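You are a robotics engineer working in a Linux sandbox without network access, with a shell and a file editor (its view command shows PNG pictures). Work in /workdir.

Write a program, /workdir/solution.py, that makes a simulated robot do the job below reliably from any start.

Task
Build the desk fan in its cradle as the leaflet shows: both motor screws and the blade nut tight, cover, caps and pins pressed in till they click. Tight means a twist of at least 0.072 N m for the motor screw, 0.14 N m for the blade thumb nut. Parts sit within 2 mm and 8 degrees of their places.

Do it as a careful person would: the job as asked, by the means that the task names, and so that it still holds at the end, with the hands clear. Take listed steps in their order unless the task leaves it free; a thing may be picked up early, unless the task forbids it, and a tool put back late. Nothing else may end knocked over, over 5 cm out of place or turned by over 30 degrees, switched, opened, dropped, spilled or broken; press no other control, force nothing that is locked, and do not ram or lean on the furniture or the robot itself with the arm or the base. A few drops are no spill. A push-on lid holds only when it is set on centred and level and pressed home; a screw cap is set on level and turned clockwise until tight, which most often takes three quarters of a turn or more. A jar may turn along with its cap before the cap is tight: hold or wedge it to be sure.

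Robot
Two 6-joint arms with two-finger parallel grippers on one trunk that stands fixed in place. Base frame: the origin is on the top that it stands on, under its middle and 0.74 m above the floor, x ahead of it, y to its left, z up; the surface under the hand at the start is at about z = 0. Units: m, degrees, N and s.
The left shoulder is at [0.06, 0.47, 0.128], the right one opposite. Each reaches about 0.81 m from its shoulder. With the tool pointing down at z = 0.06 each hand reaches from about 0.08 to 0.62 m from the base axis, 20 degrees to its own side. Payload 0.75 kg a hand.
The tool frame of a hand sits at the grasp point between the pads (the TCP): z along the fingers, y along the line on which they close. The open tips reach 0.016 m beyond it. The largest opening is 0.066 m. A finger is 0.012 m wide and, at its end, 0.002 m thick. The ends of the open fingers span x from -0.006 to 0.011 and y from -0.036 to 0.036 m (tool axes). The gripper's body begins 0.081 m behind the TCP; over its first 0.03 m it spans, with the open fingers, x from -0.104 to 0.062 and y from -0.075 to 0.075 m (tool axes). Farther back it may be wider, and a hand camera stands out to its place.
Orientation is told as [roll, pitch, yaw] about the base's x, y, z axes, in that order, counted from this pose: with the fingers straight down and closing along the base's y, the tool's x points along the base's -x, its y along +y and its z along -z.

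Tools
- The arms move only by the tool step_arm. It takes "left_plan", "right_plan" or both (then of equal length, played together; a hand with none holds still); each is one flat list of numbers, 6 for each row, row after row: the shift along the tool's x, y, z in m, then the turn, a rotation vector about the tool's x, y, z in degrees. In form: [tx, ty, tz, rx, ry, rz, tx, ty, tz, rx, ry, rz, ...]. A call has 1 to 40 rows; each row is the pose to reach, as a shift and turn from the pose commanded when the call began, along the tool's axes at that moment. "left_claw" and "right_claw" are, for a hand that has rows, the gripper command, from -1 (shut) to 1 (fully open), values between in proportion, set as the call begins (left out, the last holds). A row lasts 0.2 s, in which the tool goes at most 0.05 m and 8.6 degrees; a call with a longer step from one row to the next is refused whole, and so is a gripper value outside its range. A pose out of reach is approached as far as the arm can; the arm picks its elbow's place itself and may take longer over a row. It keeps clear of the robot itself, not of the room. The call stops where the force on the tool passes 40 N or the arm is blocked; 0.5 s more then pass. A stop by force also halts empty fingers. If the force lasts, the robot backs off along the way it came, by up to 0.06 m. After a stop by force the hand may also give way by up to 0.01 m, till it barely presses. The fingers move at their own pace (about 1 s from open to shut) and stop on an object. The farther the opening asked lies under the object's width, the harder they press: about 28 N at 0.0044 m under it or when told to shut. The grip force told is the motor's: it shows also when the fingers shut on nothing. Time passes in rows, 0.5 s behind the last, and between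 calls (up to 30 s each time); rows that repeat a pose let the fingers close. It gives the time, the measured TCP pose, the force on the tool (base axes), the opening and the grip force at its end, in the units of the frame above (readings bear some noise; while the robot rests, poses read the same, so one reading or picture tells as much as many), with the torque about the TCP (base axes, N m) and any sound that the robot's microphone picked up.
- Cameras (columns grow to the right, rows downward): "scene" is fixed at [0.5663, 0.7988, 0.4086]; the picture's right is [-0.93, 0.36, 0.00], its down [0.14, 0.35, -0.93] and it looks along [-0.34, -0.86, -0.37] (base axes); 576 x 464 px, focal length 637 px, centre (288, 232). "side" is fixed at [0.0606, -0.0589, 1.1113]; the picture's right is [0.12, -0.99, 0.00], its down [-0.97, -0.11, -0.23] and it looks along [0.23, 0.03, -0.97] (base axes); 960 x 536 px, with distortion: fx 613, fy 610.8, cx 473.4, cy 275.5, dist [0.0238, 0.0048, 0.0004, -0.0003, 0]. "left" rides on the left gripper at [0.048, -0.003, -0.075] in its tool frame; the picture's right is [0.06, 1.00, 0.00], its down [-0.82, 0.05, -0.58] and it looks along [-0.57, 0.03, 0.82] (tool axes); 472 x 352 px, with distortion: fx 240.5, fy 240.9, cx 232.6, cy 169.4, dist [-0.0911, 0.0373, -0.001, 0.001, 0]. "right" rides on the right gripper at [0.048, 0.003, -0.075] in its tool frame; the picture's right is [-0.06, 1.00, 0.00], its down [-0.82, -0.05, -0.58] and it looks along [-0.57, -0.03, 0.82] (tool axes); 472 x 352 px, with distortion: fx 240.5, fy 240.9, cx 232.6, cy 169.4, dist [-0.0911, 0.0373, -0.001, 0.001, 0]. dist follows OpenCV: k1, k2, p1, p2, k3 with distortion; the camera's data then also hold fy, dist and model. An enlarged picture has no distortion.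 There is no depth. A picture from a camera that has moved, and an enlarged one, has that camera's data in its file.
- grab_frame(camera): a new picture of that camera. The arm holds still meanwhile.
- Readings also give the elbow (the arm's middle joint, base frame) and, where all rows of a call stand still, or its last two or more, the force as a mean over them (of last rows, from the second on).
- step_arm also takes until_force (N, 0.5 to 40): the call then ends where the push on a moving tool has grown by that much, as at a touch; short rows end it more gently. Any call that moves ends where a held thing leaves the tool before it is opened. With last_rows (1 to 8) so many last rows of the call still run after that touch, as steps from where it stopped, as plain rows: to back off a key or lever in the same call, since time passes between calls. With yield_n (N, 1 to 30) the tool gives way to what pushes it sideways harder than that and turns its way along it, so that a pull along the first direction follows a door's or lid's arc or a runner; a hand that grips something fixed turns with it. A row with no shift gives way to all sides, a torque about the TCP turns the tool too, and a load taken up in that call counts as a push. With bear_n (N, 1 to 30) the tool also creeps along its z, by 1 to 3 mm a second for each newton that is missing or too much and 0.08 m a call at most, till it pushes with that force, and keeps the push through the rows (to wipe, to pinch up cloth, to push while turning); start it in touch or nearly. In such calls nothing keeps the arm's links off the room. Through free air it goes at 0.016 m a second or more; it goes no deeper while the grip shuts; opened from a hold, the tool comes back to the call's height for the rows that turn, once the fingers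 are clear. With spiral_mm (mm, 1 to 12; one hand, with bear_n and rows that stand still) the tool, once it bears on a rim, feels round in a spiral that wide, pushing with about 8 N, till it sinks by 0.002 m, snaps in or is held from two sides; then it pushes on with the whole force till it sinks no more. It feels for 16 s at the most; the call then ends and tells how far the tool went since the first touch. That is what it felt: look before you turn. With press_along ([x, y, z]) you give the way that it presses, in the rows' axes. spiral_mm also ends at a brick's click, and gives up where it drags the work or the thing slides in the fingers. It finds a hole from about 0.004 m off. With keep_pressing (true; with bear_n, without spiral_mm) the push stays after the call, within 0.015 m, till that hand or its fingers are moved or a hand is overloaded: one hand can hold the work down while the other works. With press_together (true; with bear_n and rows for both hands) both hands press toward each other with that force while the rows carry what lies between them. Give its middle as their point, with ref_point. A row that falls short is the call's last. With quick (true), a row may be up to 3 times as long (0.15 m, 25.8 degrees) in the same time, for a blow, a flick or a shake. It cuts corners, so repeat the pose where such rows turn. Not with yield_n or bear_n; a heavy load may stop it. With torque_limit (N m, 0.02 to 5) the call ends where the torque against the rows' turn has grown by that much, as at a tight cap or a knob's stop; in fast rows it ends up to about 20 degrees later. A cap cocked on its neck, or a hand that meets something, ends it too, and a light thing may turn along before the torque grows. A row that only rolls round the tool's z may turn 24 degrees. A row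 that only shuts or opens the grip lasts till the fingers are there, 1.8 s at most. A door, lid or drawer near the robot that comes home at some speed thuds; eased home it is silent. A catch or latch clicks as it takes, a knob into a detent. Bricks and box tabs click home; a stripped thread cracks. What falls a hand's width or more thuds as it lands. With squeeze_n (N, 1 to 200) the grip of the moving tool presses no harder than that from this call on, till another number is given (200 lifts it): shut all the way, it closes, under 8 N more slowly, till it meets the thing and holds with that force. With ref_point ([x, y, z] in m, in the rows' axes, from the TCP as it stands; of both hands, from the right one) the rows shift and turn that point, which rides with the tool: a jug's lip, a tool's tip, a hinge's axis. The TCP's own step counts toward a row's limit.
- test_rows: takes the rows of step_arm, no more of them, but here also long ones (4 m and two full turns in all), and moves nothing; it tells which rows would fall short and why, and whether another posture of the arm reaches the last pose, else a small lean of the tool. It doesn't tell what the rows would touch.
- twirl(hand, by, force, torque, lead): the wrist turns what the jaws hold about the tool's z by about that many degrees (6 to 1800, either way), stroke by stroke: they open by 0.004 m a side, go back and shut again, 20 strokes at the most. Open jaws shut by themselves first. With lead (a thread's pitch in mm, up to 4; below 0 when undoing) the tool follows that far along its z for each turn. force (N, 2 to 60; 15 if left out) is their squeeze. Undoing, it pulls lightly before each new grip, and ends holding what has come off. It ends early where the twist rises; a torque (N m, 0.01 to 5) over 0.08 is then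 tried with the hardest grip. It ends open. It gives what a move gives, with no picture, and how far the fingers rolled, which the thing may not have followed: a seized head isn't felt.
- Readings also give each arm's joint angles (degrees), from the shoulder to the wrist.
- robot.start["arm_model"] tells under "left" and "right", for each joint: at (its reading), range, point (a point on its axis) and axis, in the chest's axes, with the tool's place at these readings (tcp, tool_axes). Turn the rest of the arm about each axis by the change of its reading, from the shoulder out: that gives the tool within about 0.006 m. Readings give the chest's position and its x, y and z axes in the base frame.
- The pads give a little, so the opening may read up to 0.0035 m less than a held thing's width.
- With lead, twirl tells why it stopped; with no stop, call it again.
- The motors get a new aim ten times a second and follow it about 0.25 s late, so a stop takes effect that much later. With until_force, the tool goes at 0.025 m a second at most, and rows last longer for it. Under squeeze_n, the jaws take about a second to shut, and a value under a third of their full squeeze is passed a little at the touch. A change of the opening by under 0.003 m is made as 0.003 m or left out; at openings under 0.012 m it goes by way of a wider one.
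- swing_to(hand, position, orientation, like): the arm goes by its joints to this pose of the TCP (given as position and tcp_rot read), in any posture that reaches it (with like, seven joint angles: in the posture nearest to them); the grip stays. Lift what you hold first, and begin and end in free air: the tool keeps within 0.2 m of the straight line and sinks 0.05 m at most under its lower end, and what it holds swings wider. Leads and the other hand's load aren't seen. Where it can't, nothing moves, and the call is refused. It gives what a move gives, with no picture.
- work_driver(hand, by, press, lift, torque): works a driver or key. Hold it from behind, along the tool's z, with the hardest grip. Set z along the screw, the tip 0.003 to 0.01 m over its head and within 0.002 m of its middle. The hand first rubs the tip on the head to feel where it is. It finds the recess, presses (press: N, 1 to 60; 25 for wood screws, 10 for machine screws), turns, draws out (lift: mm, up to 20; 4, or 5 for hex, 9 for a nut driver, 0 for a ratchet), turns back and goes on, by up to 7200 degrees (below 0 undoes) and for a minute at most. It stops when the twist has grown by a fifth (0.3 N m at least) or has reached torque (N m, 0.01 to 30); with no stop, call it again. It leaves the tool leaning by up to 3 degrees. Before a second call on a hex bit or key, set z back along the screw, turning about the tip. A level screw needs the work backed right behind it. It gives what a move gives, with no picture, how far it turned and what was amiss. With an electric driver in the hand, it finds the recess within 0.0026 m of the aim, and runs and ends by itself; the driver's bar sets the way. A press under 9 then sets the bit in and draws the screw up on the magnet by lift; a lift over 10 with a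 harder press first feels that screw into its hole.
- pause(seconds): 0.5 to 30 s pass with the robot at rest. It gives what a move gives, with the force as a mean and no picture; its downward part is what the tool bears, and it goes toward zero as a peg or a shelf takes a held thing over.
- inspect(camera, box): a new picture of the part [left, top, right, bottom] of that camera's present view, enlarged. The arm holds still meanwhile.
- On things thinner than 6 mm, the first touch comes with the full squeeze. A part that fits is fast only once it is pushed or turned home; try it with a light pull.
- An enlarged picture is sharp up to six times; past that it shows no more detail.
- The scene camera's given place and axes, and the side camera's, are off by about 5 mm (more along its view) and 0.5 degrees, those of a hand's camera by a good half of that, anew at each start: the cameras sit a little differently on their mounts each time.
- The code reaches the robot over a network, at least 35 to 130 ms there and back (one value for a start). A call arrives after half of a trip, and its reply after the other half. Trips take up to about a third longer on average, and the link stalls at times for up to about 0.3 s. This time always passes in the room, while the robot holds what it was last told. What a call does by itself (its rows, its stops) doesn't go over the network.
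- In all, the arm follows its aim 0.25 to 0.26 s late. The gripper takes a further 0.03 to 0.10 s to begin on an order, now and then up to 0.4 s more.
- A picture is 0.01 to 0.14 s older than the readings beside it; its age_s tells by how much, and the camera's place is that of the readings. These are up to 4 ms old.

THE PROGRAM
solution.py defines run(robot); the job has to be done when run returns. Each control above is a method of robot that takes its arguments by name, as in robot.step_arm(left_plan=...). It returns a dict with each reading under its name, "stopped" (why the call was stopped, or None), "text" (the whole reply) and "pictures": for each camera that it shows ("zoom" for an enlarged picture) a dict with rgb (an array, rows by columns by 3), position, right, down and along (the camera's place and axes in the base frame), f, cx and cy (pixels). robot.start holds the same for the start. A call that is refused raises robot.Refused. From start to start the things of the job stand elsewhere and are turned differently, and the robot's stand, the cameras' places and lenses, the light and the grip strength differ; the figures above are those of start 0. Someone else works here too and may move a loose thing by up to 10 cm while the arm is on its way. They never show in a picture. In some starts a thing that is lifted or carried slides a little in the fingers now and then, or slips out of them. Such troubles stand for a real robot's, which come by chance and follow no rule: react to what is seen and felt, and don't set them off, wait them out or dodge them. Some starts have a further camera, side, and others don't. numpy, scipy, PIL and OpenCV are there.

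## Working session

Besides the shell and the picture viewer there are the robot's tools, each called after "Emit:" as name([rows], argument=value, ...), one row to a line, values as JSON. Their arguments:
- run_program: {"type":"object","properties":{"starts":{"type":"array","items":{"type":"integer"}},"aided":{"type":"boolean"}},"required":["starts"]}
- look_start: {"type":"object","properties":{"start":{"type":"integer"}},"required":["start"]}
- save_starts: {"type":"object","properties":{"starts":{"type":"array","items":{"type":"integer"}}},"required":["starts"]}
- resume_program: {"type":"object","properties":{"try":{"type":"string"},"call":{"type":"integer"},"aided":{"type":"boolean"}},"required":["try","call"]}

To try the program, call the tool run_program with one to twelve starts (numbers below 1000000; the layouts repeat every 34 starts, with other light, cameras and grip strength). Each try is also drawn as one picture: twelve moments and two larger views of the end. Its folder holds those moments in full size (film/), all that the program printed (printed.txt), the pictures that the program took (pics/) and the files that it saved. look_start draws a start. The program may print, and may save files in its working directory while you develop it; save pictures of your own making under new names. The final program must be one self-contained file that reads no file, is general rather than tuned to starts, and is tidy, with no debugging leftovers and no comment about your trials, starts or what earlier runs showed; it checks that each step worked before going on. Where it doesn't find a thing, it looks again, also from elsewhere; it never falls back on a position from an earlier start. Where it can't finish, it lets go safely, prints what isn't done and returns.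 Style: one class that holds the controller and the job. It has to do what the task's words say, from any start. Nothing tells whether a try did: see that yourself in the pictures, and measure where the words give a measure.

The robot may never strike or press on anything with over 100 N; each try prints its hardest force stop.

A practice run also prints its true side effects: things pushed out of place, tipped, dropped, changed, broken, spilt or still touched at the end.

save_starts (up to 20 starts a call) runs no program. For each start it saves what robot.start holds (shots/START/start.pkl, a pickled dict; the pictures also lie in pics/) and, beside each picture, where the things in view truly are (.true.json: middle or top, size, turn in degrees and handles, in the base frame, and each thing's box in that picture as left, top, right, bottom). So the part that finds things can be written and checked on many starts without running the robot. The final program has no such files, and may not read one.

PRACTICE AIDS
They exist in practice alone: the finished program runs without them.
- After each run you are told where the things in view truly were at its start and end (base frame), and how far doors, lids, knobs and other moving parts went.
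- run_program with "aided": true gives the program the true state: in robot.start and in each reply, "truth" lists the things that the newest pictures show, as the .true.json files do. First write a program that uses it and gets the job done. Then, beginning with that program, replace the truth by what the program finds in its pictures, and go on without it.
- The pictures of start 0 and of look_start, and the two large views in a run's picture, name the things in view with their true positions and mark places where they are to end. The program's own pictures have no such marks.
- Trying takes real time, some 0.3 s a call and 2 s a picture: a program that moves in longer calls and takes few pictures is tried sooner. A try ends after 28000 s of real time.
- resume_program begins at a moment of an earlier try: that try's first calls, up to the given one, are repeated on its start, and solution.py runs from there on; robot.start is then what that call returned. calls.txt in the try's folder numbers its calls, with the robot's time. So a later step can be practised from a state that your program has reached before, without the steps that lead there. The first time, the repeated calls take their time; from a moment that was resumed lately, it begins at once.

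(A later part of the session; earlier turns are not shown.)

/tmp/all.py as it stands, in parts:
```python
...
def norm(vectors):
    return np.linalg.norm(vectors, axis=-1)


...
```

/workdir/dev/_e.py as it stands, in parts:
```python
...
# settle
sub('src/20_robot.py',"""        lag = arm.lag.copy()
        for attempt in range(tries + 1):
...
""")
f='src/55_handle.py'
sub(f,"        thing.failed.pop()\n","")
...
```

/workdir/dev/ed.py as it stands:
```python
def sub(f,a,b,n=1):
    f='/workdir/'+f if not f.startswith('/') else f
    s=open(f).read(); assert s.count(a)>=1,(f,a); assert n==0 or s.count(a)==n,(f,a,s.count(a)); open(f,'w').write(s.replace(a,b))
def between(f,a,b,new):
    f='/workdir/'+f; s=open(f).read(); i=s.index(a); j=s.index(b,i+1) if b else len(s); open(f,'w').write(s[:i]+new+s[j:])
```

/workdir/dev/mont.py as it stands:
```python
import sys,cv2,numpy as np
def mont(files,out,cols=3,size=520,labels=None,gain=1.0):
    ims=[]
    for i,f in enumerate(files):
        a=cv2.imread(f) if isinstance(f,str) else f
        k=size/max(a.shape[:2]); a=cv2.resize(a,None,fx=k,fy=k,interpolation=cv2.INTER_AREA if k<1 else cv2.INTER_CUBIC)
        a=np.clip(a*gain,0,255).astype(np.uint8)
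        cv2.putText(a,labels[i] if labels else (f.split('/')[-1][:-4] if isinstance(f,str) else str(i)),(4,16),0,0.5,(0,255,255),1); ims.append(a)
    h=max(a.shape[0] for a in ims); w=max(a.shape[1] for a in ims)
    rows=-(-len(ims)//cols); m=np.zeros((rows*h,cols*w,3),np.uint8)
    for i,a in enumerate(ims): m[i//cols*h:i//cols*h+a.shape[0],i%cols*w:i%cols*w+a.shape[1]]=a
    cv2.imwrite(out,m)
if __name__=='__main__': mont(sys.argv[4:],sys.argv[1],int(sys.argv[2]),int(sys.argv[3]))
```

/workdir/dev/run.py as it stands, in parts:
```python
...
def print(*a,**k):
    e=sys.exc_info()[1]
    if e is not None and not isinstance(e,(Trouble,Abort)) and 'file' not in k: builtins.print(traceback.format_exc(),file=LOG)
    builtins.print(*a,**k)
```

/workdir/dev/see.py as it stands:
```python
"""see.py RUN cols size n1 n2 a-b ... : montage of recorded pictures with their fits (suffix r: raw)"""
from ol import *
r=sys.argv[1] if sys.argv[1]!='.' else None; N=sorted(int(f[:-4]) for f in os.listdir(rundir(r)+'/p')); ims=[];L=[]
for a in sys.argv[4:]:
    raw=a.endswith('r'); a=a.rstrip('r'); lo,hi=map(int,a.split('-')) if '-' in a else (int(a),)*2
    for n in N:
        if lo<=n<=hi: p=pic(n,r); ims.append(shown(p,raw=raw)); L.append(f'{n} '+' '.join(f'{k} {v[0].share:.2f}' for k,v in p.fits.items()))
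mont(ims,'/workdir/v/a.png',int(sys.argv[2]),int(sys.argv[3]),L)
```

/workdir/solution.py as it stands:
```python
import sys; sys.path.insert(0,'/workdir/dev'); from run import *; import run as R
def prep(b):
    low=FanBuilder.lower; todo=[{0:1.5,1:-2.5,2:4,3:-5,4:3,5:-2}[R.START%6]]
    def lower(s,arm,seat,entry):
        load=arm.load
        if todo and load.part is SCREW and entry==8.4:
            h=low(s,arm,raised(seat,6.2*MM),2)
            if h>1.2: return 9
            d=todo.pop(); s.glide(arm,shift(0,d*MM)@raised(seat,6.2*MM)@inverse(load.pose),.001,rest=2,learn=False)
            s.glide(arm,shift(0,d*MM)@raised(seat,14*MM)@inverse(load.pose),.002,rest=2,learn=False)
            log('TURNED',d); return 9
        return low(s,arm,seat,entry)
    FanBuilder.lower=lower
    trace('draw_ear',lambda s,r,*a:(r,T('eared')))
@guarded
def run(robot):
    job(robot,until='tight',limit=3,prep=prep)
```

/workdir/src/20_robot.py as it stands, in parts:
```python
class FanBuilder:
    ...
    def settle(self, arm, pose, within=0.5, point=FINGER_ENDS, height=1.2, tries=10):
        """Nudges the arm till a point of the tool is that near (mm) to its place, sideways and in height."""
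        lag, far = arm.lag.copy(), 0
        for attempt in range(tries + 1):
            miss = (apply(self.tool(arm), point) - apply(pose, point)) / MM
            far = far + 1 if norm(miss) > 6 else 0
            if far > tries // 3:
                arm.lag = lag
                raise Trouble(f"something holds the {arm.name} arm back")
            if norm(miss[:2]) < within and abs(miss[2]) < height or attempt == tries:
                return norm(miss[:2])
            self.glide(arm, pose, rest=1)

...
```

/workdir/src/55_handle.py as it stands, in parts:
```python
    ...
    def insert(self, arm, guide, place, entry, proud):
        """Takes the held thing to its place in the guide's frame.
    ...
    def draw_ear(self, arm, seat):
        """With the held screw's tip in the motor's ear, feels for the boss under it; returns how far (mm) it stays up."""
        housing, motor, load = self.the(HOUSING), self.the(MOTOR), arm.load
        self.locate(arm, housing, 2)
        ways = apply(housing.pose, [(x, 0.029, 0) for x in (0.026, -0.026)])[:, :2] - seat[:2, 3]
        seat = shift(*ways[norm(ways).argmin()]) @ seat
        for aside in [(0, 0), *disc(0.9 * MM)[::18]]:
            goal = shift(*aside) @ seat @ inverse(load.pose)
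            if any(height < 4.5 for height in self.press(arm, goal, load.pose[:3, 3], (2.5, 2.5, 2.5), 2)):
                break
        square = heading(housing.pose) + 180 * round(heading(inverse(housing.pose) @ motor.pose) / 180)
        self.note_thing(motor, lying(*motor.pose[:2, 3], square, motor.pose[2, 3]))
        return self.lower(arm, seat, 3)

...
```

```bash
cd /workdir; dev/jt 087_start111 534 548; dev/jt 087_start111 594 609; cd dev; python3 see.py 087_start111 3 450 536-537r 596-597r; grep -l "holds the" ../runs/08*/log.txt
```

```text
535 left drive_screw n27 p0 | goal -58.3 35.4 38.4 -0.2 92.1 -0.3 | got-goal -0.36 1.10 -1.14 0.38 0.87 -0.22 | aim-got 0.01 -0.25 -0.00 -0.08 -0.34 0.16
538 left drive_screw n4 p0 | goal -58.3 33.6 45.6 -0.2 86.6 -0.3 | got-goal -0.35 0.88 -0.16 0.53 0.25 0.11 | aim-got 0.25 -1.18 -0.10 -0.37 -0.18 -0.08
539 left settle n1 p0 | goal -58.3 33.5 45.9 -0.2 86.4 -0.3 | got-goal -0.13 0.92 -0.42 0.25 0.48 -0.04 | aim-got 0.25 -1.53 -0.08 -0.36 -0.31 -0.32
540 left settle n1 p0 | goal -58.3 33.5 45.9 -0.2 86.4 -0.3 | got-goal -0.09 0.80 -0.21 0.17 0.31 -0.08 | aim-got 0.26 -1.82 -0.22 -0.37 -0.31 -0.29
541 left settle n1 p0 | goal -58.3 33.5 45.9 -0.2 86.4 -0.3 | got-goal -0.06 0.48 0.17 0.12 0.04 -0.22 | aim-got 0.27 -1.96 -0.45 -0.36 -0.27 -0.14
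542 left recover n1 p1 | goal -58.4 34.0 46.1 -0.0 86.4 -0.5 | got-goal -0.02 -0.34 0.07 0.14 0.21 -0.23 | aim-got 0.04 -0.19 -0.11 -0.07 -0.39 0.06
544 right recover n1 p1 | goal 53.6 10.0 115.4 0.6 26.3 149.5 | got-goal -0.02 0.01 -0.05 0.25 -0.13 -0.19 | aim-got 0.05 0.21 -0.05 -0.01 0.17 0.01
548 right park n23 p0 | goal 50.0 -18.0 112.0 0.0 80.0 0.0 | got-goal -0.33 -0.22 0.29 0.25 -0.28 -0.40 | aim-got 0.23 -0.05 -0.61 -0.24 0.52 0.17
595 left drive_screw n28 p0 | goal -58.0 35.3 38.4 -0.9 92.0 0.3 | got-goal -0.49 0.97 -0.83 0.92 0.83 -0.44 | aim-got 0.02 -0.27 -0.21 -0.41 -0.40 0.29
598 left drive_screw n4 p0 | goal -58.0 33.6 45.5 -0.8 86.6 0.3 | got-goal -0.29 1.33 -1.14 0.45 0.96 0.11 | aim-got 0.22 -1.23 0.19 -0.42 -0.48 -0.04
599 left settle n1 p0 | goal -58.0 33.6 45.8 -0.8 86.4 0.3 | got-goal -0.17 0.84 -0.39 0.20 0.42 0.02 | aim-got 0.26 -1.39 0.04 -0.37 -0.46 -0.35
600 left settle n1 p0 | goal -58.0 33.6 45.8 -0.8 86.4 0.3 | got-goal 0.04 0.39 0.35 -0.08 -0.12 -0.09 | aim-got 0.17 -1.54 -0.20 -0.21 -0.35 -0.23
601 left settle n1 p0 | goal -58.0 33.6 45.8 -0.8 86.4 0.3 | got-goal 0.07 0.34 -0.62 0.13 0.31 -0.12 | aim-got 0.08 -1.69 -0.27 -0.32 -0.25 0.15
602 left settle n1 p0 | goal -58.0 33.6 45.8 -0.8 86.4 0.3 | got-goal 0.06 -0.18 0.88 0.14 -0.89 -0.12 | aim-got 0.05 -1.60 -0.35 -0.39 0.09 0.22
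603 left settle n1 p0 | goal -58.0 33.6 45.8 -0.8 86.4 0.3 | got-goal 0.04 -0.33 0.40 -0.03 -0.12 0.09 | aim-got 0.06 -0.14 -0.31 -0.30 -0.30 0.11
604 left settle n1 p0 | goal -58.0 33.6 45.8 -0.8 86.4 0.3 | got-goal 0.05 -0.19 0.06 -0.03 -0.02 0.10 | aim-got 0.04 -0.09 -0.22 -0.31 -0.31 -0.28
605 left settle n1 p0 | goal -58.0 33.6 45.8 -0.8 86.4 0.3 | got-goal 0.05 -0.13 -0.04 -0.03 -0.09 0.10 | aim-got 0.01 -0.06 -0.12 -0.30 -0.25 -0.33
606 left settle n1 p0 | goal -58.0 33.6 45.8 -0.8 86.4 0.3 | got-goal 0.06 -0.09 0.29 -0.03 -0.44 0.14 | aim-got -0.02 -0.12 -0.24 -0.28 -0.00 -0.39
607 left settle n1 p0 | goal -58.0 33.6 45.8 -0.8 86.4 0.3 | got-goal 0.05 0.44 -0.63 -0.14 0.74 0.12 | aim-got -0.04 -0.31 -0.04 -0.18 -0.50 -0.44
608 left settle n1 p0 | goal -58.0 33.6 45.8 -0.8 86.4 0.3 | got-goal -0.16 0.40 -0.16 0.44 0.06 -0.54 | aim-got 0.10 -1.77 -0.25 -0.28 -0.12 0.07
609 left drive_screw n2 p1 | goal -58.0 33.3 47.5 -0.8 85.0 0.3 | got-goal -0.02 -0.16 -0.10 0.10 0.08 0.03 | aim-got 0.05 -1.30 0.14 -0.37 -0.11 0.07
../runs/081_start73/log.txt
../runs/085_start104/log.txt
../runs/087_start111/log.txt
```

View /workdir/v/a.png

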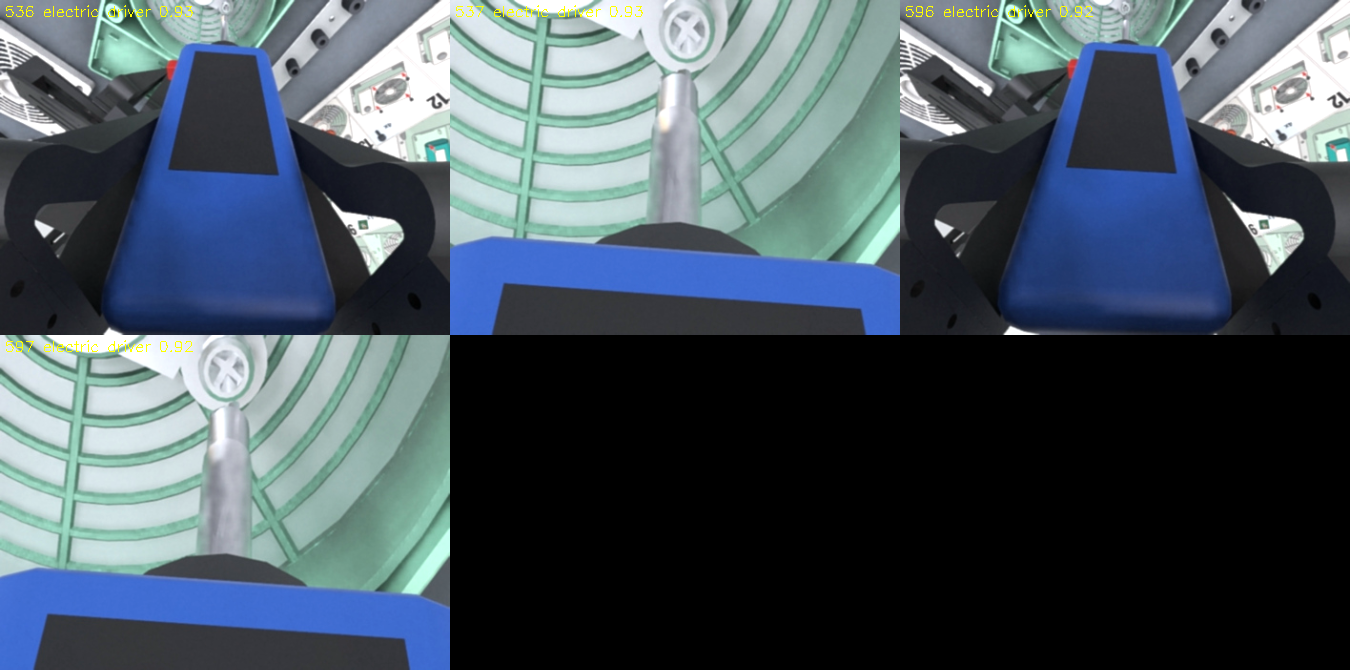

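```bash
cd /workdir; dev/lt 081_start73 "holds the" 4 1 | cut -c1-160; dev/lt 085_start104 "holds the" 4 1 | cut -c1-160; cat > dev/e1.py <<'E'
from ed import *
sub('src/20_robot.py','''        lag, far = arm.lag.copy(), 0
''','''        lag, stuck, before = arm.lag.copy(), 0, 0
''')
sub('src/20_robot.py','''            far = far + 1 if norm(miss) > 6 else 0
            if far > tries // 3:''','''            stuck, before = (stuck + 1) * (norm(miss) > max(6, 0.85 * before)), norm(miss)
            if stuck > tries // 3:''')
sub('src/55_handle.py','''"""With the held screw's tip in the motor's ear, feels for the boss under it; returns how far (mm) it stays up."""''','''"""With the held screw's tip in the motor's ear, feels for the boss below; returns how far (mm) it stays up."""''')
E
cd dev; python3 e1.py; cd ..; awk 'length>120{print FILENAME": "FNR}' src/*.py; cat src/*.py > solution.py; python3 -m pyflakes solution.py 2>&1 | head; python3 -c "import ast;ast.parse(open('solution.py').read())"; head -30 solution.py
```

```text
[882 1507s] TEXT right hand out of reach, approached as far as the arm can: row 2 (row 2: the arm would meet the robot's body; short by 0.006 m and 0.
[883 1508s] TEXT right hand out of reach, approached as far as the arm can: row 1 (row 1: the arm would meet the robot's body; short by 0.004 m and 1.
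[884 1509s] TEXT right hand out of reach, approached as far as the arm can: row 1 (row 1: the arm would meet the robot's body; short by 0.004 m and 1.
[885 1510s] TEXT right hand out of reach, approached as far as the arm can: row 1 (row 1: the arm would meet the robot's body; short by 0.004 m and 1.
[885 1510s] TROUBLE something holds the right arm back
[885 1510s] >> recover
--
[1131 1821s] ===== push pins
[1131 1821s] >> pick push pin 13 right lean 40 at [26.02 -249.03 2.22]
[1145 1835s] locate push pin 13 True share 0.92 ex 0.77 n 90 moved [0.19 0.04 0.12 -0.27 -0.35 0. ] ERR [1.2 -0.6 0.1]
[1147 1837s] locate push pin 13 True share 0.98 ex 0.92 n 49 moved [0.44 0.18 0.46 0.1 -0.08 0. ] ERR [0.8 -0.5 0.5]
[1150 1841s] TROUBLE something holds the right arm back
[1150 1841s] >> recover
--
[1159 1856s] examine [11. -251.] [0] (12,) like 0.82 -> push pin [10.44 -250.79 5. ] tilt 80 yaw -174 ERR [0.4 -0.8 0. ]
[1159 1856s] >> pick push pin 13 right lean 40 at [26.12 -249.17 2.22]
[1173 1879s] locate push pin 13 True share 0.95 ex 0.65 n 138 moved [0.18 0.04 -0.21 -0.04 -0.98 0. ] ERR [0.6 -0.7 -0.1]
[1175 1881s] locate push pin 13 True share 0.94 ex 0.72 n 137 moved [0.23 0.35 0.2 -0.02 0.03 0. ] ERR [0.4 -0.4 0.3]
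[1178 1885s] TROUBLE something holds the right arm back
[1178 1885s] >> recover
--
[1211 1936s] check_load push pin w 0.0115 share 0.92 ex 0.76 n 86 moved [2.19 -0.35 -0.34 -0.57 -1.92 0. ] ERR [1. -0.1 0.9]
[1211 1936s] >> insert push pin [57.67 -29.97 53.38 0.21 -0.13 -79.93]
[1214 1948s] check_load push pin w 0.0115 share 0.98 ex 0.86 n 92 moved [2.4 -0.45 -0.33 -0.71 -2.23 0. ] ERR [1.2 1.1 2. ]
[1216 1950s] check_load push pin w 0.0115 share 0.99 ex 0.90 n 105 moved [5.15 -0.83 -0.38 -1.43 -8.75 0. ] ERR [0.4 1.5 1. ]
[1220 1956s] TROUBLE something holds the right arm back
[1220 1956s] >> recover
--
[1263 2028s] check_load push pin w 0.0115 share 0.98 ex 0.90 n 123 moved [1.83 -0.04 -0.76 -0.37 1.03 -0. ] ERR [0.9 0.3 0.3]
[1263 2028s] >> insert push pin [57.67 -29.97 53.38 0.17 -0.16 -59.93]
[1266 2040s] check_load push pin w 0.0115 share 0.98 ex 0.78 n 124 moved [1.76 0.07 -0.84 -0.1 0.72 0. ] ERR [0.7 1.9 0.9]
[1268 2042s] check_load push pin w 0.0115 share 0.97 ex 0.72 n 120 moved [1.91 0.12 -0.87 0.15 1.16 -0. ] ERR [0.1 0.8 0.9]
[1272 2047s] TROUBLE something holds the right arm back
[1272 2047s] >> recover
--
[1487 2372s] check_load push pin w 0.0115 share 0.92 ex 0.64 n 62 moved [0.54 0.23 2.2 0.46 -0.35 0. ] ERR [-1.6 0.4 1. ]
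[1487 2372s] >> insert push pin [57.54 86.43 53.52 0.17 -0.16 -59.93]
[1490 2385s] check_load push pin w 0.0115 share 0.97 ex 0.59 n 66 moved [0.32 0.34 1.94 0.79 0.13 0. ] ERR [-0. 1.8 3.6]
[1492 2387s] check_load push pin w 0.0115 share 0.95 ex 0.61 n 65 moved [-0.18 -0.46 2.12 -0.72 1.05 0. ] ERR [0.1 1.4 3.9]
[1496 2394s] TROUBLE something holds the right arm back
[1496 2394s] >> recover
--
[1542 2472s] check_load push pin w 0.0115 share 0.99 ex 0.91 n 118 moved [1.53 0.2 -0.57 0.42 0.33 0. ] ERR [1.4 1.1 0.1]
[1542 2472s] >> insert push pin [57.54 86.43 53.52 0.17 -0.16 -59.93]
[1545 2484s] check_load push pin w 0.0115 share 0.96 ex 0.85 n 114 moved [1.59 0.3 -0.56 0.59 0.51 0. ] ERR [-0. 0.9 0.9]
[1547 2487s] check_load push pin w 0.0115 share 0.99 ex 0.88 n 117 moved [1.62 0.32 -0.56 0.64 0.5 0. ] ERR [-0.4 1. 1.1]
[1551 2493s] TROUBLE something holds the right arm back
[1551 2493s] >> recover
--
[1594 2563s] check_load push pin w 0.0115 share 0.91 ex 0.62 n 66 moved [0.22 -0.23 2.57 -0.65 0.22 0. ] ERR [-2.6 0.5 0.6]
[1594 2563s] >> insert push pin [57.54 86.43 53.52 0.17 -0.16 -59.93]
[1597 2576s] check_load push pin w 0.0115 share 0.93 ex 0.60 n 63 moved [0.3 0.3 2.26 0.63 -0.01 -0. ] ERR [0.6 1.2 3.4]
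[1599 2578s] check_load push pin w 0.0115 share 1.00 ex 0.95 n 67 moved [0.35 0.05 -0.1 0.36 -0.54 0. ] ERR [-0. 0.7 1. ]
[1603 2586s] TROUBLE something holds the right arm back
[1603 2586s] >> recover
--
[1645 2660s] check_load push pin w 0.0115 share 0.98 ex 0.90 n 115 moved [0.81 0.45 -0.71 0.75 -0.25 -0. ] ERR [1.2 0.8 0.5]
[1645 2660s] >> insert push pin [57.54 86.43 53.52 0.17 -0.16 -59.93]
[1648 2673s] check_load push pin w 0.0115 share 0.99 ex 0.88 n 117 moved [0.81 0.42 -0.72 0.68 0.07 0. ] ERR [0.7 0.6 0.9]
[1650 2676s] check_load push pin w 0.0115 share 0.98 ex 0.81 n 116 moved [0.95 0.44 -0.69 0.75 -0.05 -0. ] ERR [0.1 0.4 1.1]
[1654 2683s] TROUBLE something holds the right arm back
[1654 2683s] >> recover
[388 714s] >> pick motor 5 left rough lean 0 at [17.13 49.8 24.19]
[402 761s] locate motor 5 True share 0.90 ex 0.59 n 254 moved [0.11 -0.18 0.04 0.21 0.11 -0. ] ERR [-0.4 -0.4 -0.7]
[404 763s] locate motor 5 True share 0.87 ex 0.54 n 243 moved [0.12 0.05 -0.17 -0.04 -0.32 0. ] ERR [-0.3 -0.6 -0.9]
[408 766s] settle 0.63
[410 769s] TROUBLE something holds the left arm back
[410 769s] >> recover
--
[419 781s] >> pick motor 5 right rough lean 10 at [17.22 47.75 22. ]
[433 822s] locate motor 5 True share 0.90 ex 0.57 n 222 moved [1.31 -0.1 -0.69 -0.26 -0.56 -0. ] ERR [0.3 1.3 -1.9]
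[435 824s] locate motor 5 True share 0.90 ex 0.59 n 215 moved [1.58 -0.17 -0.26 -0.04 -0.03 0. ] ERR [0.2 1. -1.4]
[438 827s] settle 0.74
[440 829s] TROUBLE something holds the right arm back
[440 829s] >> recover
python3.13: No module named pyflakes
"""Builds the desk fan in its cradle, in the order of the leaflet.

The arms' readings are too rough for the fits, so every grasp and every
insertion is steered by the hand cameras: edge models of the parts are fitted
to enlarged pictures, which gives the pose of the target and of the held part
relative to the fingers.

Poses are 4 x 4 matrices in metres. Part drawings are in millimetres.
"""
import contextlib
import itertools
from types import SimpleNamespace

import cv2
import numpy as np
from scipy.spatial.transform import Rotation

MM, DEG = 1e-3, np.pi / 180
UNITS = np.array([MM, MM, MM, DEG, DEG, DEG])
DOWN = np.diag([-1.0, 1.0, -1.0, 1.0])


# ---------------------------------------------------------------- geometry

def shift(x=0.0, y=0.0, z=0.0):
    pose = np.eye(4)
    pose[:3, 3] = x, y, z
    return pose
```

Emit:
run_program(starts=[114,115,116,117,118,119,120])

```text
start 114: the program ran to its end; ended at 2115 s after 1437 calls; force stops 0; side effects: none; picture: runs/088_start114/film.png
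truly, at the start (base frame, m): desk fan housing middle [0.157, 0.159, 0.024], turned -12.0 degrees; eared motor middle [0.389, 0.161, 0.023], turned 23.0 degrees; fan rotor middle [0.491, -0.35, 0.005], turned -3.0 degrees; battery pack middle [0.531, 0.337, 0.009], turned 3.0 degrees; speed board middle [0.562, -0.462, 0.014], turned -160.0 degrees; front guard middle [0.274, -0.26, 0.014], turned -116.0 degrees; motor screw middle [0.45, 0.055, 0.03], turned 0.0 degrees; motor screw middle [0.45, 0.015, 0.03], turned 0.0 degrees; push pin middle [0.463, -0.335, 0.009], turned 179.0 degrees; push pin middle [0.201, -0.105, 0.005], turned 59.0 degrees; push pin middle [0.197, -0.013, 0.005], turned 71.0 degrees; push pin middle [0.332, -0.031, 0.013], turned 16.0 degrees; blade thumb nut middle [0.492, 0.258, 0.007], turned 41.0 degrees; battery cover middle [0.306, -0.41, 0.01], turned 2.0 degrees; speed wheel cap middle [0.315, -0.499, 0.007], turned -62.0 degrees; hub cap middle [0.449, -0.482, 0.005], turned 30.0 degrees
truly, at the end (base frame, m): desk fan housing middle [0.318, -0.044, 0.032], turned 0.0 degrees; eared motor middle [0.317, -0.015, 0.034], turned 0.0 degrees; fan rotor middle [0.316, -0.014, 0.043], turned -38.0 degrees; battery pack middle [0.289, -0.118, 0.055], turned 180.0 degrees; speed board middle [0.355, -0.116, 0.064], turned 180.0 degrees; front guard middle [0.318, -0.015, 0.063], turned -90.0 degrees; motor screw middle [0.344, -0.015, 0.028], turned -141.0 degrees; motor screw middle [0.292, -0.015, 0.028], turned 152.0 degrees; push pin middle [0.376, 0.043, 0.06], turned -8.0 degrees; push pin middle [0.376, -0.073, 0.06], turned -172.0 degrees; push pin middle [0.26, -0.073, 0.06], turned 177.0 degrees; push pin middle [0.26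, 0.043, 0.06], turned -6.0 degrees; blade thumb nut middle [0.317, -0.015, 0.055], turned 126.0 degrees; battery cover middle [0.318, -0.115, 0.059], turned 0.0 degrees; speed wheel cap middle [0.355, -0.116, 0.075], turned -144.0 degrees; hub cap middle [0.318, -0.015, 0.077], turned -42.0 degrees
423 s: stopped in row 4 (right hand): the held thing left the tool; the commanded pose is now the measured one
514 s: stopped in row 5 (right hand): the held thing left the tool; the commanded pose is now the measured one
The fan is built.

start 115: the program ran to its end; ended at 2109 s after 1435 calls; force stops 0; side effects: none; picture: runs/088_start115/film.png
truly, at the start (base frame, m): desk fan housing middle [0.227, 0.205, 0.024], turned -65.0 degrees; eared motor middle [0.523, 0.224, 0.023], turned 7.0 degrees; fan rotor middle [0.461, -0.427, 0.005], turned 71.0 degrees; battery pack middle [0.407, 0.28, 0.009], turned -71.0 degrees; speed board middle [0.068, -0.233, 0.014], turned 73.0 degrees; front guard middle [0.326, -0.242, 0.014], turned -175.0 degrees; motor screw middle [0.45, 0.055, 0.03], turned 0.0 degrees; motor screw middle [0.45, 0.015, 0.03], turned 0.0 degrees; push pin middle [0.288, -0.068, 0.013], turned -118.0 degrees; push pin middle [0.228, 0.034, 0.005], turned -16.0 degrees; push pin middle [0.314, 0.026, 0.013], turned -137.0 degrees; push pin middle [0.225, -0.079, 0.005], turned -25.0 degrees; blade thumb nut middle [0.38, 0.14, 0.007], turned 111.0 degrees; battery cover middle [0.317, -0.43, 0.01], turned -112.0 degrees; speed wheel cap middle [0.257, -0.552, 0.007], turned -115.0 degrees; hub cap middle [0.19, -0.315, 0.005], turned 143.0 degrees
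truly, at the end (base frame, m): desk fan housing middle [0.318, -0.044, 0.032], turned 0.0 degrees; eared motor middle [0.317, -0.015, 0.034], turned 0.0 degrees; fan rotor middle [0.317, -0.013, 0.043], turned -48.0 degrees; battery pack middle [0.289, -0.117, 0.055], turned 0.0 degrees; speed board middle [0.355, -0.117, 0.064], turned 0.0 degrees; front guard middle [0.318, -0.015, 0.063], turned 0.0 degrees; push pin middle [0.376, 0.043, 0.06], turned -136.0 degrees; push pin middle [0.376, -0.073, 0.06], turned -169.0 degrees; push pin middle [0.26, -0.073, 0.06], turned 110.0 degrees; push pin middle [0.26, 0.043, 0.06], turned 117.0 degrees; blade thumb nut middle [0.317, -0.015, 0.055], turned -170.0 degrees; battery cover middle [0.318, -0.115, 0.059], turned 0.0 degrees; speed wheel cap middle [0.355, -0.117, 0.075], turned 101.0 degrees; hub cap middle [0.318, -0.015, 0.077], turned -114.0 degrees; electric cross screwdriver middle [0.311, 0.382, 0.159], turned 0.0 degrees; way bar (green end pushed in: it drives in; red: o middle [0.311, 0.376, 0.109], slid to 0.005 (shut -0.005, open 0.005)
truly, parts that move: way bar (green end pushed in: it drives in; red: o slides from -5 (shut) to 5 (open) mm: 5 at the start, 5 to 5 on the way, 5 at the end
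The fan is built.

start 116: the program ran to its end; ended at 1949 s after 1312 calls; force stops 0; side effects: none; picture: runs/088_start116/film.png
truly, at the start (base frame, m): desk fan housing middle [0.184, 0.202, 0.024], turned -122.0 degrees; eared motor middle [0.497, 0.236, 0.023], turned -103.0 degrees; fan rotor middle [0.563, -0.457, 0.005], turned 79.0 degrees; battery pack middle [0.386, 0.267, 0.009], turned 42.0 degrees; speed board middle [0.472, -0.34, 0.014], turned 28.0 degrees; front guard middle [0.208, -0.249, 0.014], turned -112.0 degrees; push pin middle [0.502, -0.282, 0.005], turned -46.0 degrees; push pin middle [0.428, -0.038, 0.005], turned 166.0 degrees; push pin middle [0.322, -0.104, 0.013], turned -122.0 degrees; push pin middle [0.351, 0.006, 0.013], turned 46.0 degrees; blade thumb nut middle [0.508, 0.302, 0.007], turned 12.0 degrees; battery cover middle [0.283, -0.431, 0.01], turned -36.0 degrees; speed wheel cap middle [0.417, -0.523, 0.007], turned 62.0 degrees; hub cap middle [0.344, -0.312, 0.005], turned 115.0 degrees; electric cross screwdriver middle [0.312, 0.379, 0.159], turned 0.0 degrees; way bar (green end pushed in: it drives in; red: o middle [0.312, 0.374, 0.108], slid to 0.005 (shut -0.005, open 0.005)
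truly, at the end (base frame, m): desk fan housing middle [0.317, -0.044, 0.032], turned 0.0 degrees; eared motor middle [0.318, -0.015, 0.034], turned 179.0 degrees; fan rotor middle [0.317, -0.014, 0.043], turned -50.0 degrees; battery pack middle [0.289, -0.115, 0.055], turned 0.0 degrees; speed board middle [0.355, -0.116, 0.064], turned 0.0 degrees; front guard middle [0.317, -0.015, 0.063], turned 180.0 degrees; push pin middle [0.375, -0.073, 0.06], turned -149.0 degrees; push pin middle [0.376, 0.043, 0.06], turned 143.0 degrees; push pin middle [0.26, 0.043, 0.06], turned -79.0 degrees; push pin middle [0.259, -0.073, 0.06], turned 136.0 degrees; blade thumb nut middle [0.318, -0.015, 0.055], turned 86.0 degrees; battery cover middle [0.317, -0.115, 0.059], turned 0.0 degrees; speed wheel cap middle [0.355, -0.116, 0.075], turned -159.0 degrees; hub cap middle [0.317, -0.015, 0.077], turned 134.0 degrees; electric cross screwdriver middle [0.315, 0.38, 0.159], turned 1.0 degrees; way bar (green end pushed in: it drives in; red: o middle [0.314, 0.375, 0.109], slid to 0.005 (shut -0.005, open 0.005)
truly, parts that move: way bar (green end pushed in: it drives in; red: o slides from -5 (shut) to 5 (open) mm: 5 at the start, 5 to 5 on the way, 5 at the end; electric cross screwdriver shaft turns from 0 (shut) to 360 (open) degrees: 0 at the start, -12137.3 to 0 on the way, -12137.3 at the end
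The fan is built.

start 117: the program ran to its end; ended at 2018 s after 1338 calls; force stops 0; side effects: none; picture: runs/088_start117/film.png
truly, at the start (base frame, m): desk fan housing middle [0.285, 0.234, 0.024], turned 180.0 degrees; eared motor middle [0.539, 0.29, 0.023], turned -42.0 degrees; fan rotor middle [0.633, -0.376, 0.005], turned 79.0 degrees; battery pack middle [0.469, 0.194, 0.009], turned 0.0 degrees; speed board middle [0.323, -0.399, 0.014], turned -35.0 degrees; front guard middle [0.317, -0.265, 0.014], turned 0.0 degrees; motor screw middle [0.45, 0.055, 0.03], turned 0.0 degrees; motor screw middle [0.45, 0.015, 0.03], turned 0.0 degrees; push pin middle [0.469, -0.308, 0.005], turned 44.0 degrees; push pin middle [0.322, -0.044, 0.013], turned 100.0 degrees; push pin middle [0.3, -0.095, 0.013], turned 124.0 degrees; push pin middle [0.315, -0.184, 0.005], turned -71.0 degrees; blade thumb nut middle [0.123, 0.038, 0.007], turned -43.0 degrees; battery cover middle [0.235, -0.443, 0.01], turned 83.0 degrees; speed wheel cap middle [0.165, -0.196, 0.007], turned -169.0 degrees; hub cap middle [0.483, -0.513, 0.005], turned 135.0 degrees
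truly, at the end (base frame, m): desk fan housing middle [0.318, -0.045, 0.032], turned 0.0 degrees; eared motor middle [0.317, -0.016, 0.034], turned 178.0 degrees; fan rotor middle [0.316, -0.016, 0.043], turned 8.0 degrees; battery pack middle [0.289, -0.117, 0.055], turned -180.0 degrees; speed board middle [0.355, -0.118, 0.064], turned -180.0 degrees; front guard middle [0.318, -0.016, 0.063], turned 90.0 degrees; motor screw middle [0.344, -0.016, 0.028], turned 53.0 degrees; push pin middle [0.376, 0.042, 0.06], turned 120.0 degrees; push pin middle [0.26, 0.042, 0.06], turned 94.0 degrees; push pin middle [0.26, -0.074, 0.06], turned 68.0 degrees; push pin middle [0.376, -0.074, 0.06], turned 61.0 degrees; blade thumb nut middle [0.317, -0.016, 0.055], turned 1.0 degrees; battery cover middle [0.318, -0.116, 0.059], turned 0.0 degrees; speed wheel cap middle [0.355, -0.118, 0.075], turned 111.0 degrees; hub cap middle [0.318, -0.016, 0.077], turned -75.0 degrees; electric cross screwdriver middle [0.314, 0.378, 0.159], turned 0.0 degrees
The fan is built.

start 118: the program ran to its end; ended at 1841 s after 1282 calls; force stops 0; side effects: none; picture: runs/088_start118/film.png
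truly, at the start (base frame, m): desk fan housing middle [0.249, 0.259, 0.024], turned 58.0 degrees; eared motor middle [0.435, 0.217, 0.023], turned -147.0 degrees; fan rotor middle [0.454, -0.389, 0.005], turned -134.0 degrees; battery pack middle [0.429, 0.315, 0.009], turned -43.0 degrees; speed board middle [0.625, -0.28, 0.014], turned 35.0 degrees; front guard middle [0.325, -0.208, 0.014], turned 1.0 degrees; push pin middle [0.456, -0.309, 0.005], turned 157.0 degrees; push pin middle [0.179, 0.027, 0.005], turned 23.0 degrees; push pin middle [0.277, 0.007, 0.013], turned -142.0 degrees; push pin middle [0.266, 0.13, 0.005], turned 66.0 degrees; blade thumb nut middle [0.545, 0.316, 0.007], turned 74.0 degrees; battery cover middle [0.238, -0.493, 0.01], turned -40.0 degrees; speed wheel cap middle [0.164, -0.203, 0.007], turned 10.0 degrees; hub cap middle [0.426, -0.516, 0.005], turned -51.0 degrees; electric cross screwdriver middle [0.312, 0.429, 0.159], turned 0.0 degrees; way bar (green end pushed in: it drives in; red: o middle [0.312, 0.424, 0.108], slid to 0.005 (shut -0.005, open 0.005)
truly, at the end (base frame, m): desk fan housing middle [0.317, 0.005, 0.032], turned 0.0 degrees; eared motor middle [0.317, 0.034, 0.034], turned 178.0 degrees; fan rotor middle [0.317, 0.032, 0.043], turned 98.0 degrees; battery pack middle [0.288, -0.069, 0.055], turned 180.0 degrees; speed board middle [0.354, -0.067, 0.064], turned -180.0 degrees; front guard middle [0.317, 0.034, 0.063], turned -90.0 degrees; push pin middle [0.375, 0.092, 0.06], turned -152.0 degrees; push pin middle [0.375, -0.024, 0.06], turned -149.0 degrees; push pin middle [0.259, 0.092, 0.06], turned 151.0 degrees; push pin middle [0.259, -0.024, 0.06], turned 44.0 degrees; blade thumb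 nut middle [0.317, 0.034, 0.055], turned 41.0 degrees; battery cover middle [0.317, -0.066, 0.059], turned 0.0 degrees; speed wheel cap middle [0.354, -0.067, 0.075], turned -72.0 degrees; hub cap middle [0.317, 0.034, 0.077], turned 118.0 degrees; electric cross screwdriver middle [0.312, 0.433, 0.159], turned 0.0 degrees; way bar (green end pushed in: it drives in; red: o middle [0.312, 0.427, 0.109], slid to 0.005 (shut -0.005, open 0.005)
truly, parts that move: way bar (green end pushed in: it drives in; red: o slides from -5 (shut) to 5 (open) mm: 5 at the start, 5 to 5 on the way, 5 at the end; electric cross screwdriver shaft turns from 0 (shut) to 360 (open) degrees: 0 at the start, -4998.3 to 0 on the way, -4998.3 at the end
819 s: the rotor isn't where it was
The fan is built.

start 119: the program ran to its end; ended at 1755 s after 1163 calls; force stops 0; side effects: none; picture: runs/088_start119/film.png
truly, at the start (base frame, m): desk fan housing middle [0.141, 0.282, 0.024], turned 89.0 degrees; eared motor middle [0.3, 0.265, 0.023], turned -19.0 degrees; fan rotor middle [0.481, -0.343, 0.005], turned -87.0 degrees; battery pack middle [0.096, 0.079, 0.009], turned 45.0 degrees; speed board middle [0.42, -0.197, 0.014], turned -53.0 degrees; front guard middle [0.267, -0.215, 0.014], turned 0.0 degrees; motor screw middle [0.4, 0.105, 0.03], turned 0.0 degrees; motor screw middle [0.4, 0.065, 0.03], turned 0.0 degrees; push pin middle [0.195, -0.118, 0.005], turned -110.0 degrees; push pin middle [0.487, -0.252, 0.005], turned -102.0 degrees; push pin middle [0.385, -0.368, 0.005], turned 157.0 degrees; push pin middle [0.357, -0.318, 0.005], turned 125.0 degrees; blade thumb nut middle [0.503, 0.342, 0.007], turned 175.0 degrees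; battery cover middle [0.29, -0.439, 0.01], turned 86.0 degrees; speed wheel cap middle [0.207, -0.368, 0.007], turned 17.0 degrees; hub cap middle [0.074, -0.336, 0.005], turned 171.0 degrees
truly, at the end (base frame, m): desk fan housing middle [0.268, 0.006, 0.032], turned 0.0 degrees; eared motor middle [0.268, 0.035, 0.034], turned 179.0 degrees; fan rotor middle [0.267, 0.036, 0.043], turned -68.0 degrees; battery pack middle [0.239, -0.066, 0.055], turned 0.0 degrees; speed board middle [0.306, -0.066, 0.064], turned 0.0 degrees; front guard middle [0.267, 0.035, 0.063], turned 180.0 degrees; motor screw middle [0.294, 0.035, 0.028], turned -151.0 degrees; motor screw middle [0.242, 0.035, 0.028], turned 100.0 degrees; push pin middle [0.21, 0.093, 0.06], turned 92.0 degrees; push pin middle [0.326, 0.093, 0.06], turned -136.0 degrees; push pin middle [0.326, -0.023, 0.06], turned 89.0 degrees; push pin middle [0.21, -0.023, 0.06], turned 148.0 degrees; blade thumb nut middle [0.268, 0.035, 0.055], turned -133.0 degrees; battery cover middle [0.268, -0.065, 0.059], turned 0.0 degrees; speed wheel cap middle [0.306, -0.066, 0.075], turned 176.0 degrees; hub cap middle [0.267, 0.035, 0.077], turned -124.0 degrees
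The fan is built.

start 120: the program ran to its end; ended at 1990 s after 1252 calls; force stops 0; side effects: none; picture: runs/088_start120/film.png
truly, at the start (base frame, m): desk fan housing middle [0.171, 0.22, 0.024], turned 97.0 degrees; eared motor middle [0.407, 0.176, 0.023], turned 85.0 degrees; fan rotor middle [0.58, -0.355, 0.005], turned -40.0 degrees; battery pack middle [0.473, 0.191, 0.009], turned 108.0 degrees; speed board middle [0.097, -0.211, 0.014], turned 18.0 degrees; front guard middle [0.323, -0.269, 0.014], turned 10.0 degrees; motor screw middle [0.45, 0.055, 0.03], turned 0.0 degrees; motor screw middle [0.45, 0.015, 0.03], turned 0.0 degrees; push pin middle [0.317, -0.033, 0.013], turned -138.0 degrees; push pin middle [0.482, -0.167, 0.005], turned 147.0 degrees; push pin middle [0.55, -0.344, 0.011], turned -174.0 degrees; push pin middle [0.502, -0.365, 0.005], turned 82.0 degrees; blade thumb nut middle [0.324, 0.257, 0.007], turned -172.0 degrees; battery cover middle [0.322, -0.446, 0.01], turned 130.0 degrees; speed wheel cap middle [0.356, -0.579, 0.007], turned -13.0 degrees; hub cap middle [0.199, -0.371, 0.005], turned 81.0 degrees
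truly, at the end (base frame, m): desk fan housing middle [0.317, -0.045, 0.032], turned 0.0 degrees; eared motor middle [0.317, -0.015, 0.034], turned 1.0 degrees; fan rotor middle [0.317, -0.017, 0.043], turned 80.0 degrees; battery pack middle [0.289, -0.117, 0.055], turned 0.0 degrees; speed board middle [0.355, -0.116, 0.064], turned 180.0 degrees; front guard middle [0.317, -0.016, 0.063], turned 90.0 degrees; motor screw middle [0.343, -0.016, 0.028], turned -153.0 degrees; motor screw middle [0.291, -0.016, 0.028], turned 142.0 degrees; push pin middle [0.259, -0.074, 0.06], turned 60.0 degrees; push pin middle [0.259, 0.042, 0.06], turned -28.0 degrees; push pin middle [0.375, -0.073, 0.06], turned 2.0 degrees; push pin middle [0.375, 0.043, 0.06], turned -138.0 degrees; blade thumb nut middle [0.317, -0.015, 0.055], turned -36.0 degrees; battery cover middle [0.318, -0.115, 0.059], turned 0.0 degrees; speed wheel cap middle [0.355, -0.116, 0.075], turned 108.0 degrees; hub cap middle [0.317, -0.016, 0.077], turned 68.0 degrees
The fan is built.
```

```bash
cd /workdir; cp solution.py data/fallback2.py; cp -r src data/src_bak15; ls runs/088_start114 | head; ls runs/088_start114/pics | wc -l; grep -n "left the tool" -B14 -A2 runs/088_start114/calls.txt | cut -c1-150 | head -60; awk '$0~/ (41[0-9]|42[0-9])(\.[0-9])? ?s/' runs/088_start114/calls.txt | head -20 | cut -c1-200; head -5 runs/088_start114/calls.txt | cut -c1-200
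```

```text
calls.txt
film
film.png
pics
printed.txt
solution.py
940
234 411.3 s step_arm
235 411.4 s inspect
236 412.8 s step_arm
237 412.9 s inspect
238 413.9 s step_arm
239 414.9 s step_arm
240 415.8 s step_arm
241 417.4 s step_arm
242 418.4 s step_arm
243 419.3 s step_arm
244 420.3 s step_arm
245 421.3 s step_arm
246 422.9 s step_arm
247 423.7 s swing_to
248 424.6 s step_arm
249 425.6 s step_arm
250 427.4 s step_arm
251 429.1 s step_arm
1 2.4 s step_arm
2 4.5 s pause
3 4.5 s inspect
4 4.6 s inspect
5 6.7 s pause
```

View /workdir/runs/088_start114/film.png

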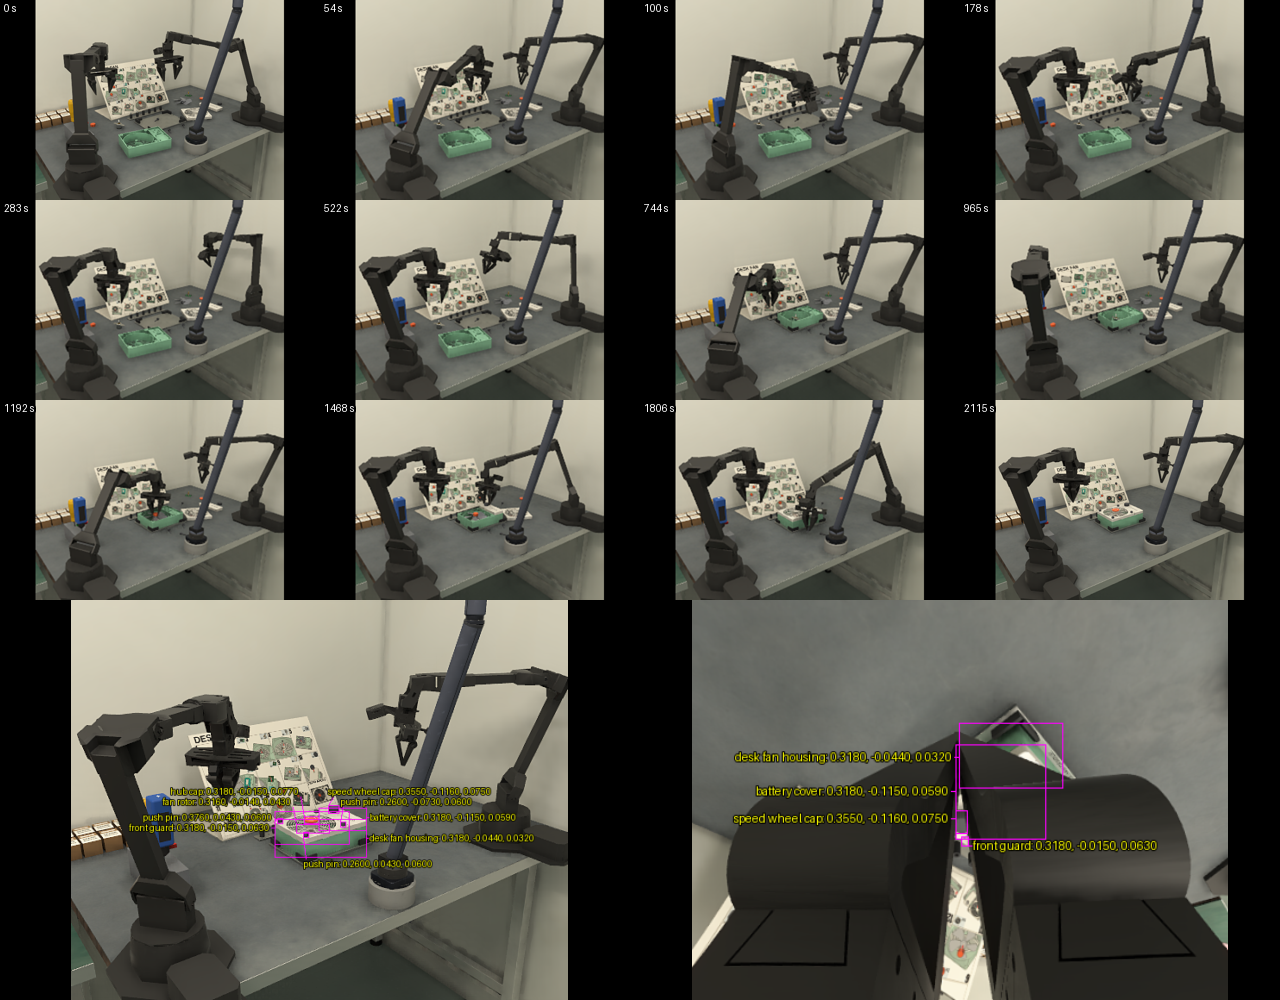

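```bash
cd /workdir; ls runs/088_start114/pics | sed -n '1,6p'; python3 - <<'E'
import glob,cv2,sys,numpy as np
sys.path.insert(0,'dev')
from mont import mont
calls=[l.split() for l in open('runs/088_start114/calls.txt')]
ins=[(int(c[0]),float(c[1])) for c in calls if c[-1]=='inspect']
F=sorted(glob.glob('runs/088_start114/pics/*zoom*.png')+glob.glob('runs/088_start114/pics/*zoom*.jpg')); print(len(ins),len(F),F[:3])
ims=[];L=[]
for (n,t),f in zip(ins,F):
    if 405<t<560: ims.append(cv2.imread(f)); L.append(f'{n} {t}')
print(len(ims)); mont(ims[:30],'v/a.png',6,260,L[:30])
E
```

```text
000_left.json
000_left.png
000_right.json
000_right.png
000_scene.json
000_scene.png
466 466 ['runs/088_start114/pics/003_zoom.png', 'runs/088_start114/pics/004_zoom.png', 'runs/088_start114/pics/007_zoom.png']
32
```

View /workdir/v/a.png

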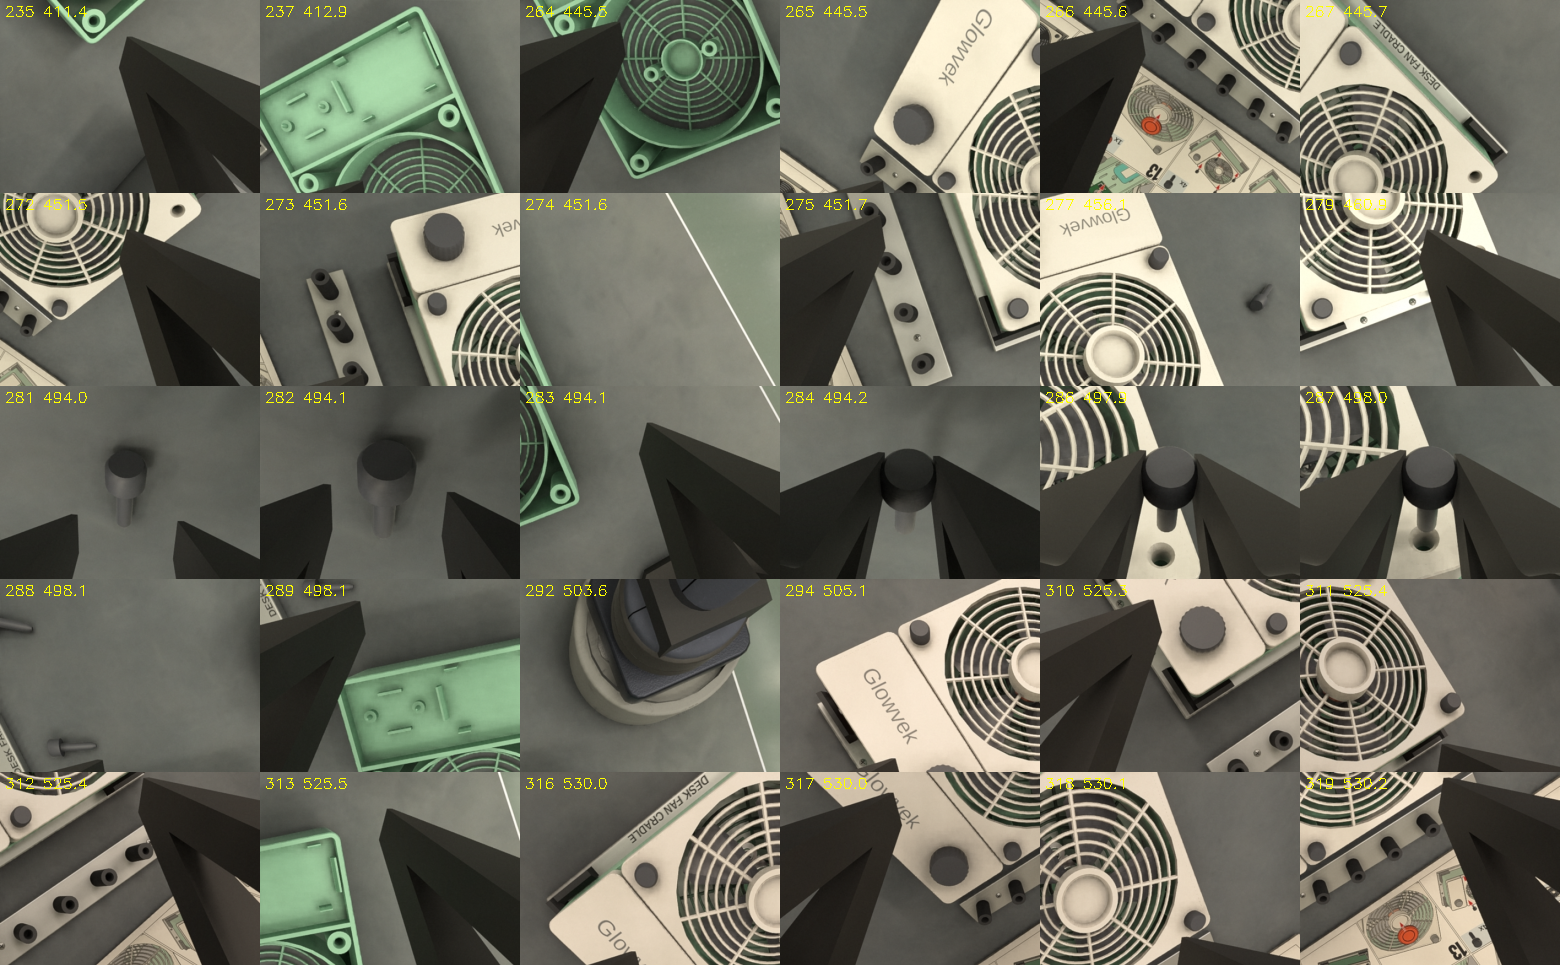

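```bash
cd /workdir; cat > dev/shots.py <<'E'
"""shots.py RUN t0 t1 [cols size]: the program's own pictures between two robot times"""
import glob,cv2,sys,os
sys.path.insert(0,'/workdir/dev')
from mont import mont
run=sys.argv[1]; t0,t1=map(float,sys.argv[2:4]); ims=[];L=[]
for c in (l.split() for l in open(f'/workdir/runs/{run}/calls.txt')):
    f=f'/workdir/runs/{run}/pics/{int(c[0]):03d}_zoom.png'
    if t0<=float(c[1])<=t1 and os.path.exists(f): ims.append(cv2.imread(f)); L.append(f'{c[0]} {c[1]}')
print(len(ims)); mont(ims[:36],'/workdir/v/a.png',int(sys.argv[4]) if len(sys.argv)>4 else 6,int(sys.argv[5]) if len(sys.argv)>5 else 250,L[:36])
E
python3 dev/shots.py 088_start114 405 600
```

```text
42
```

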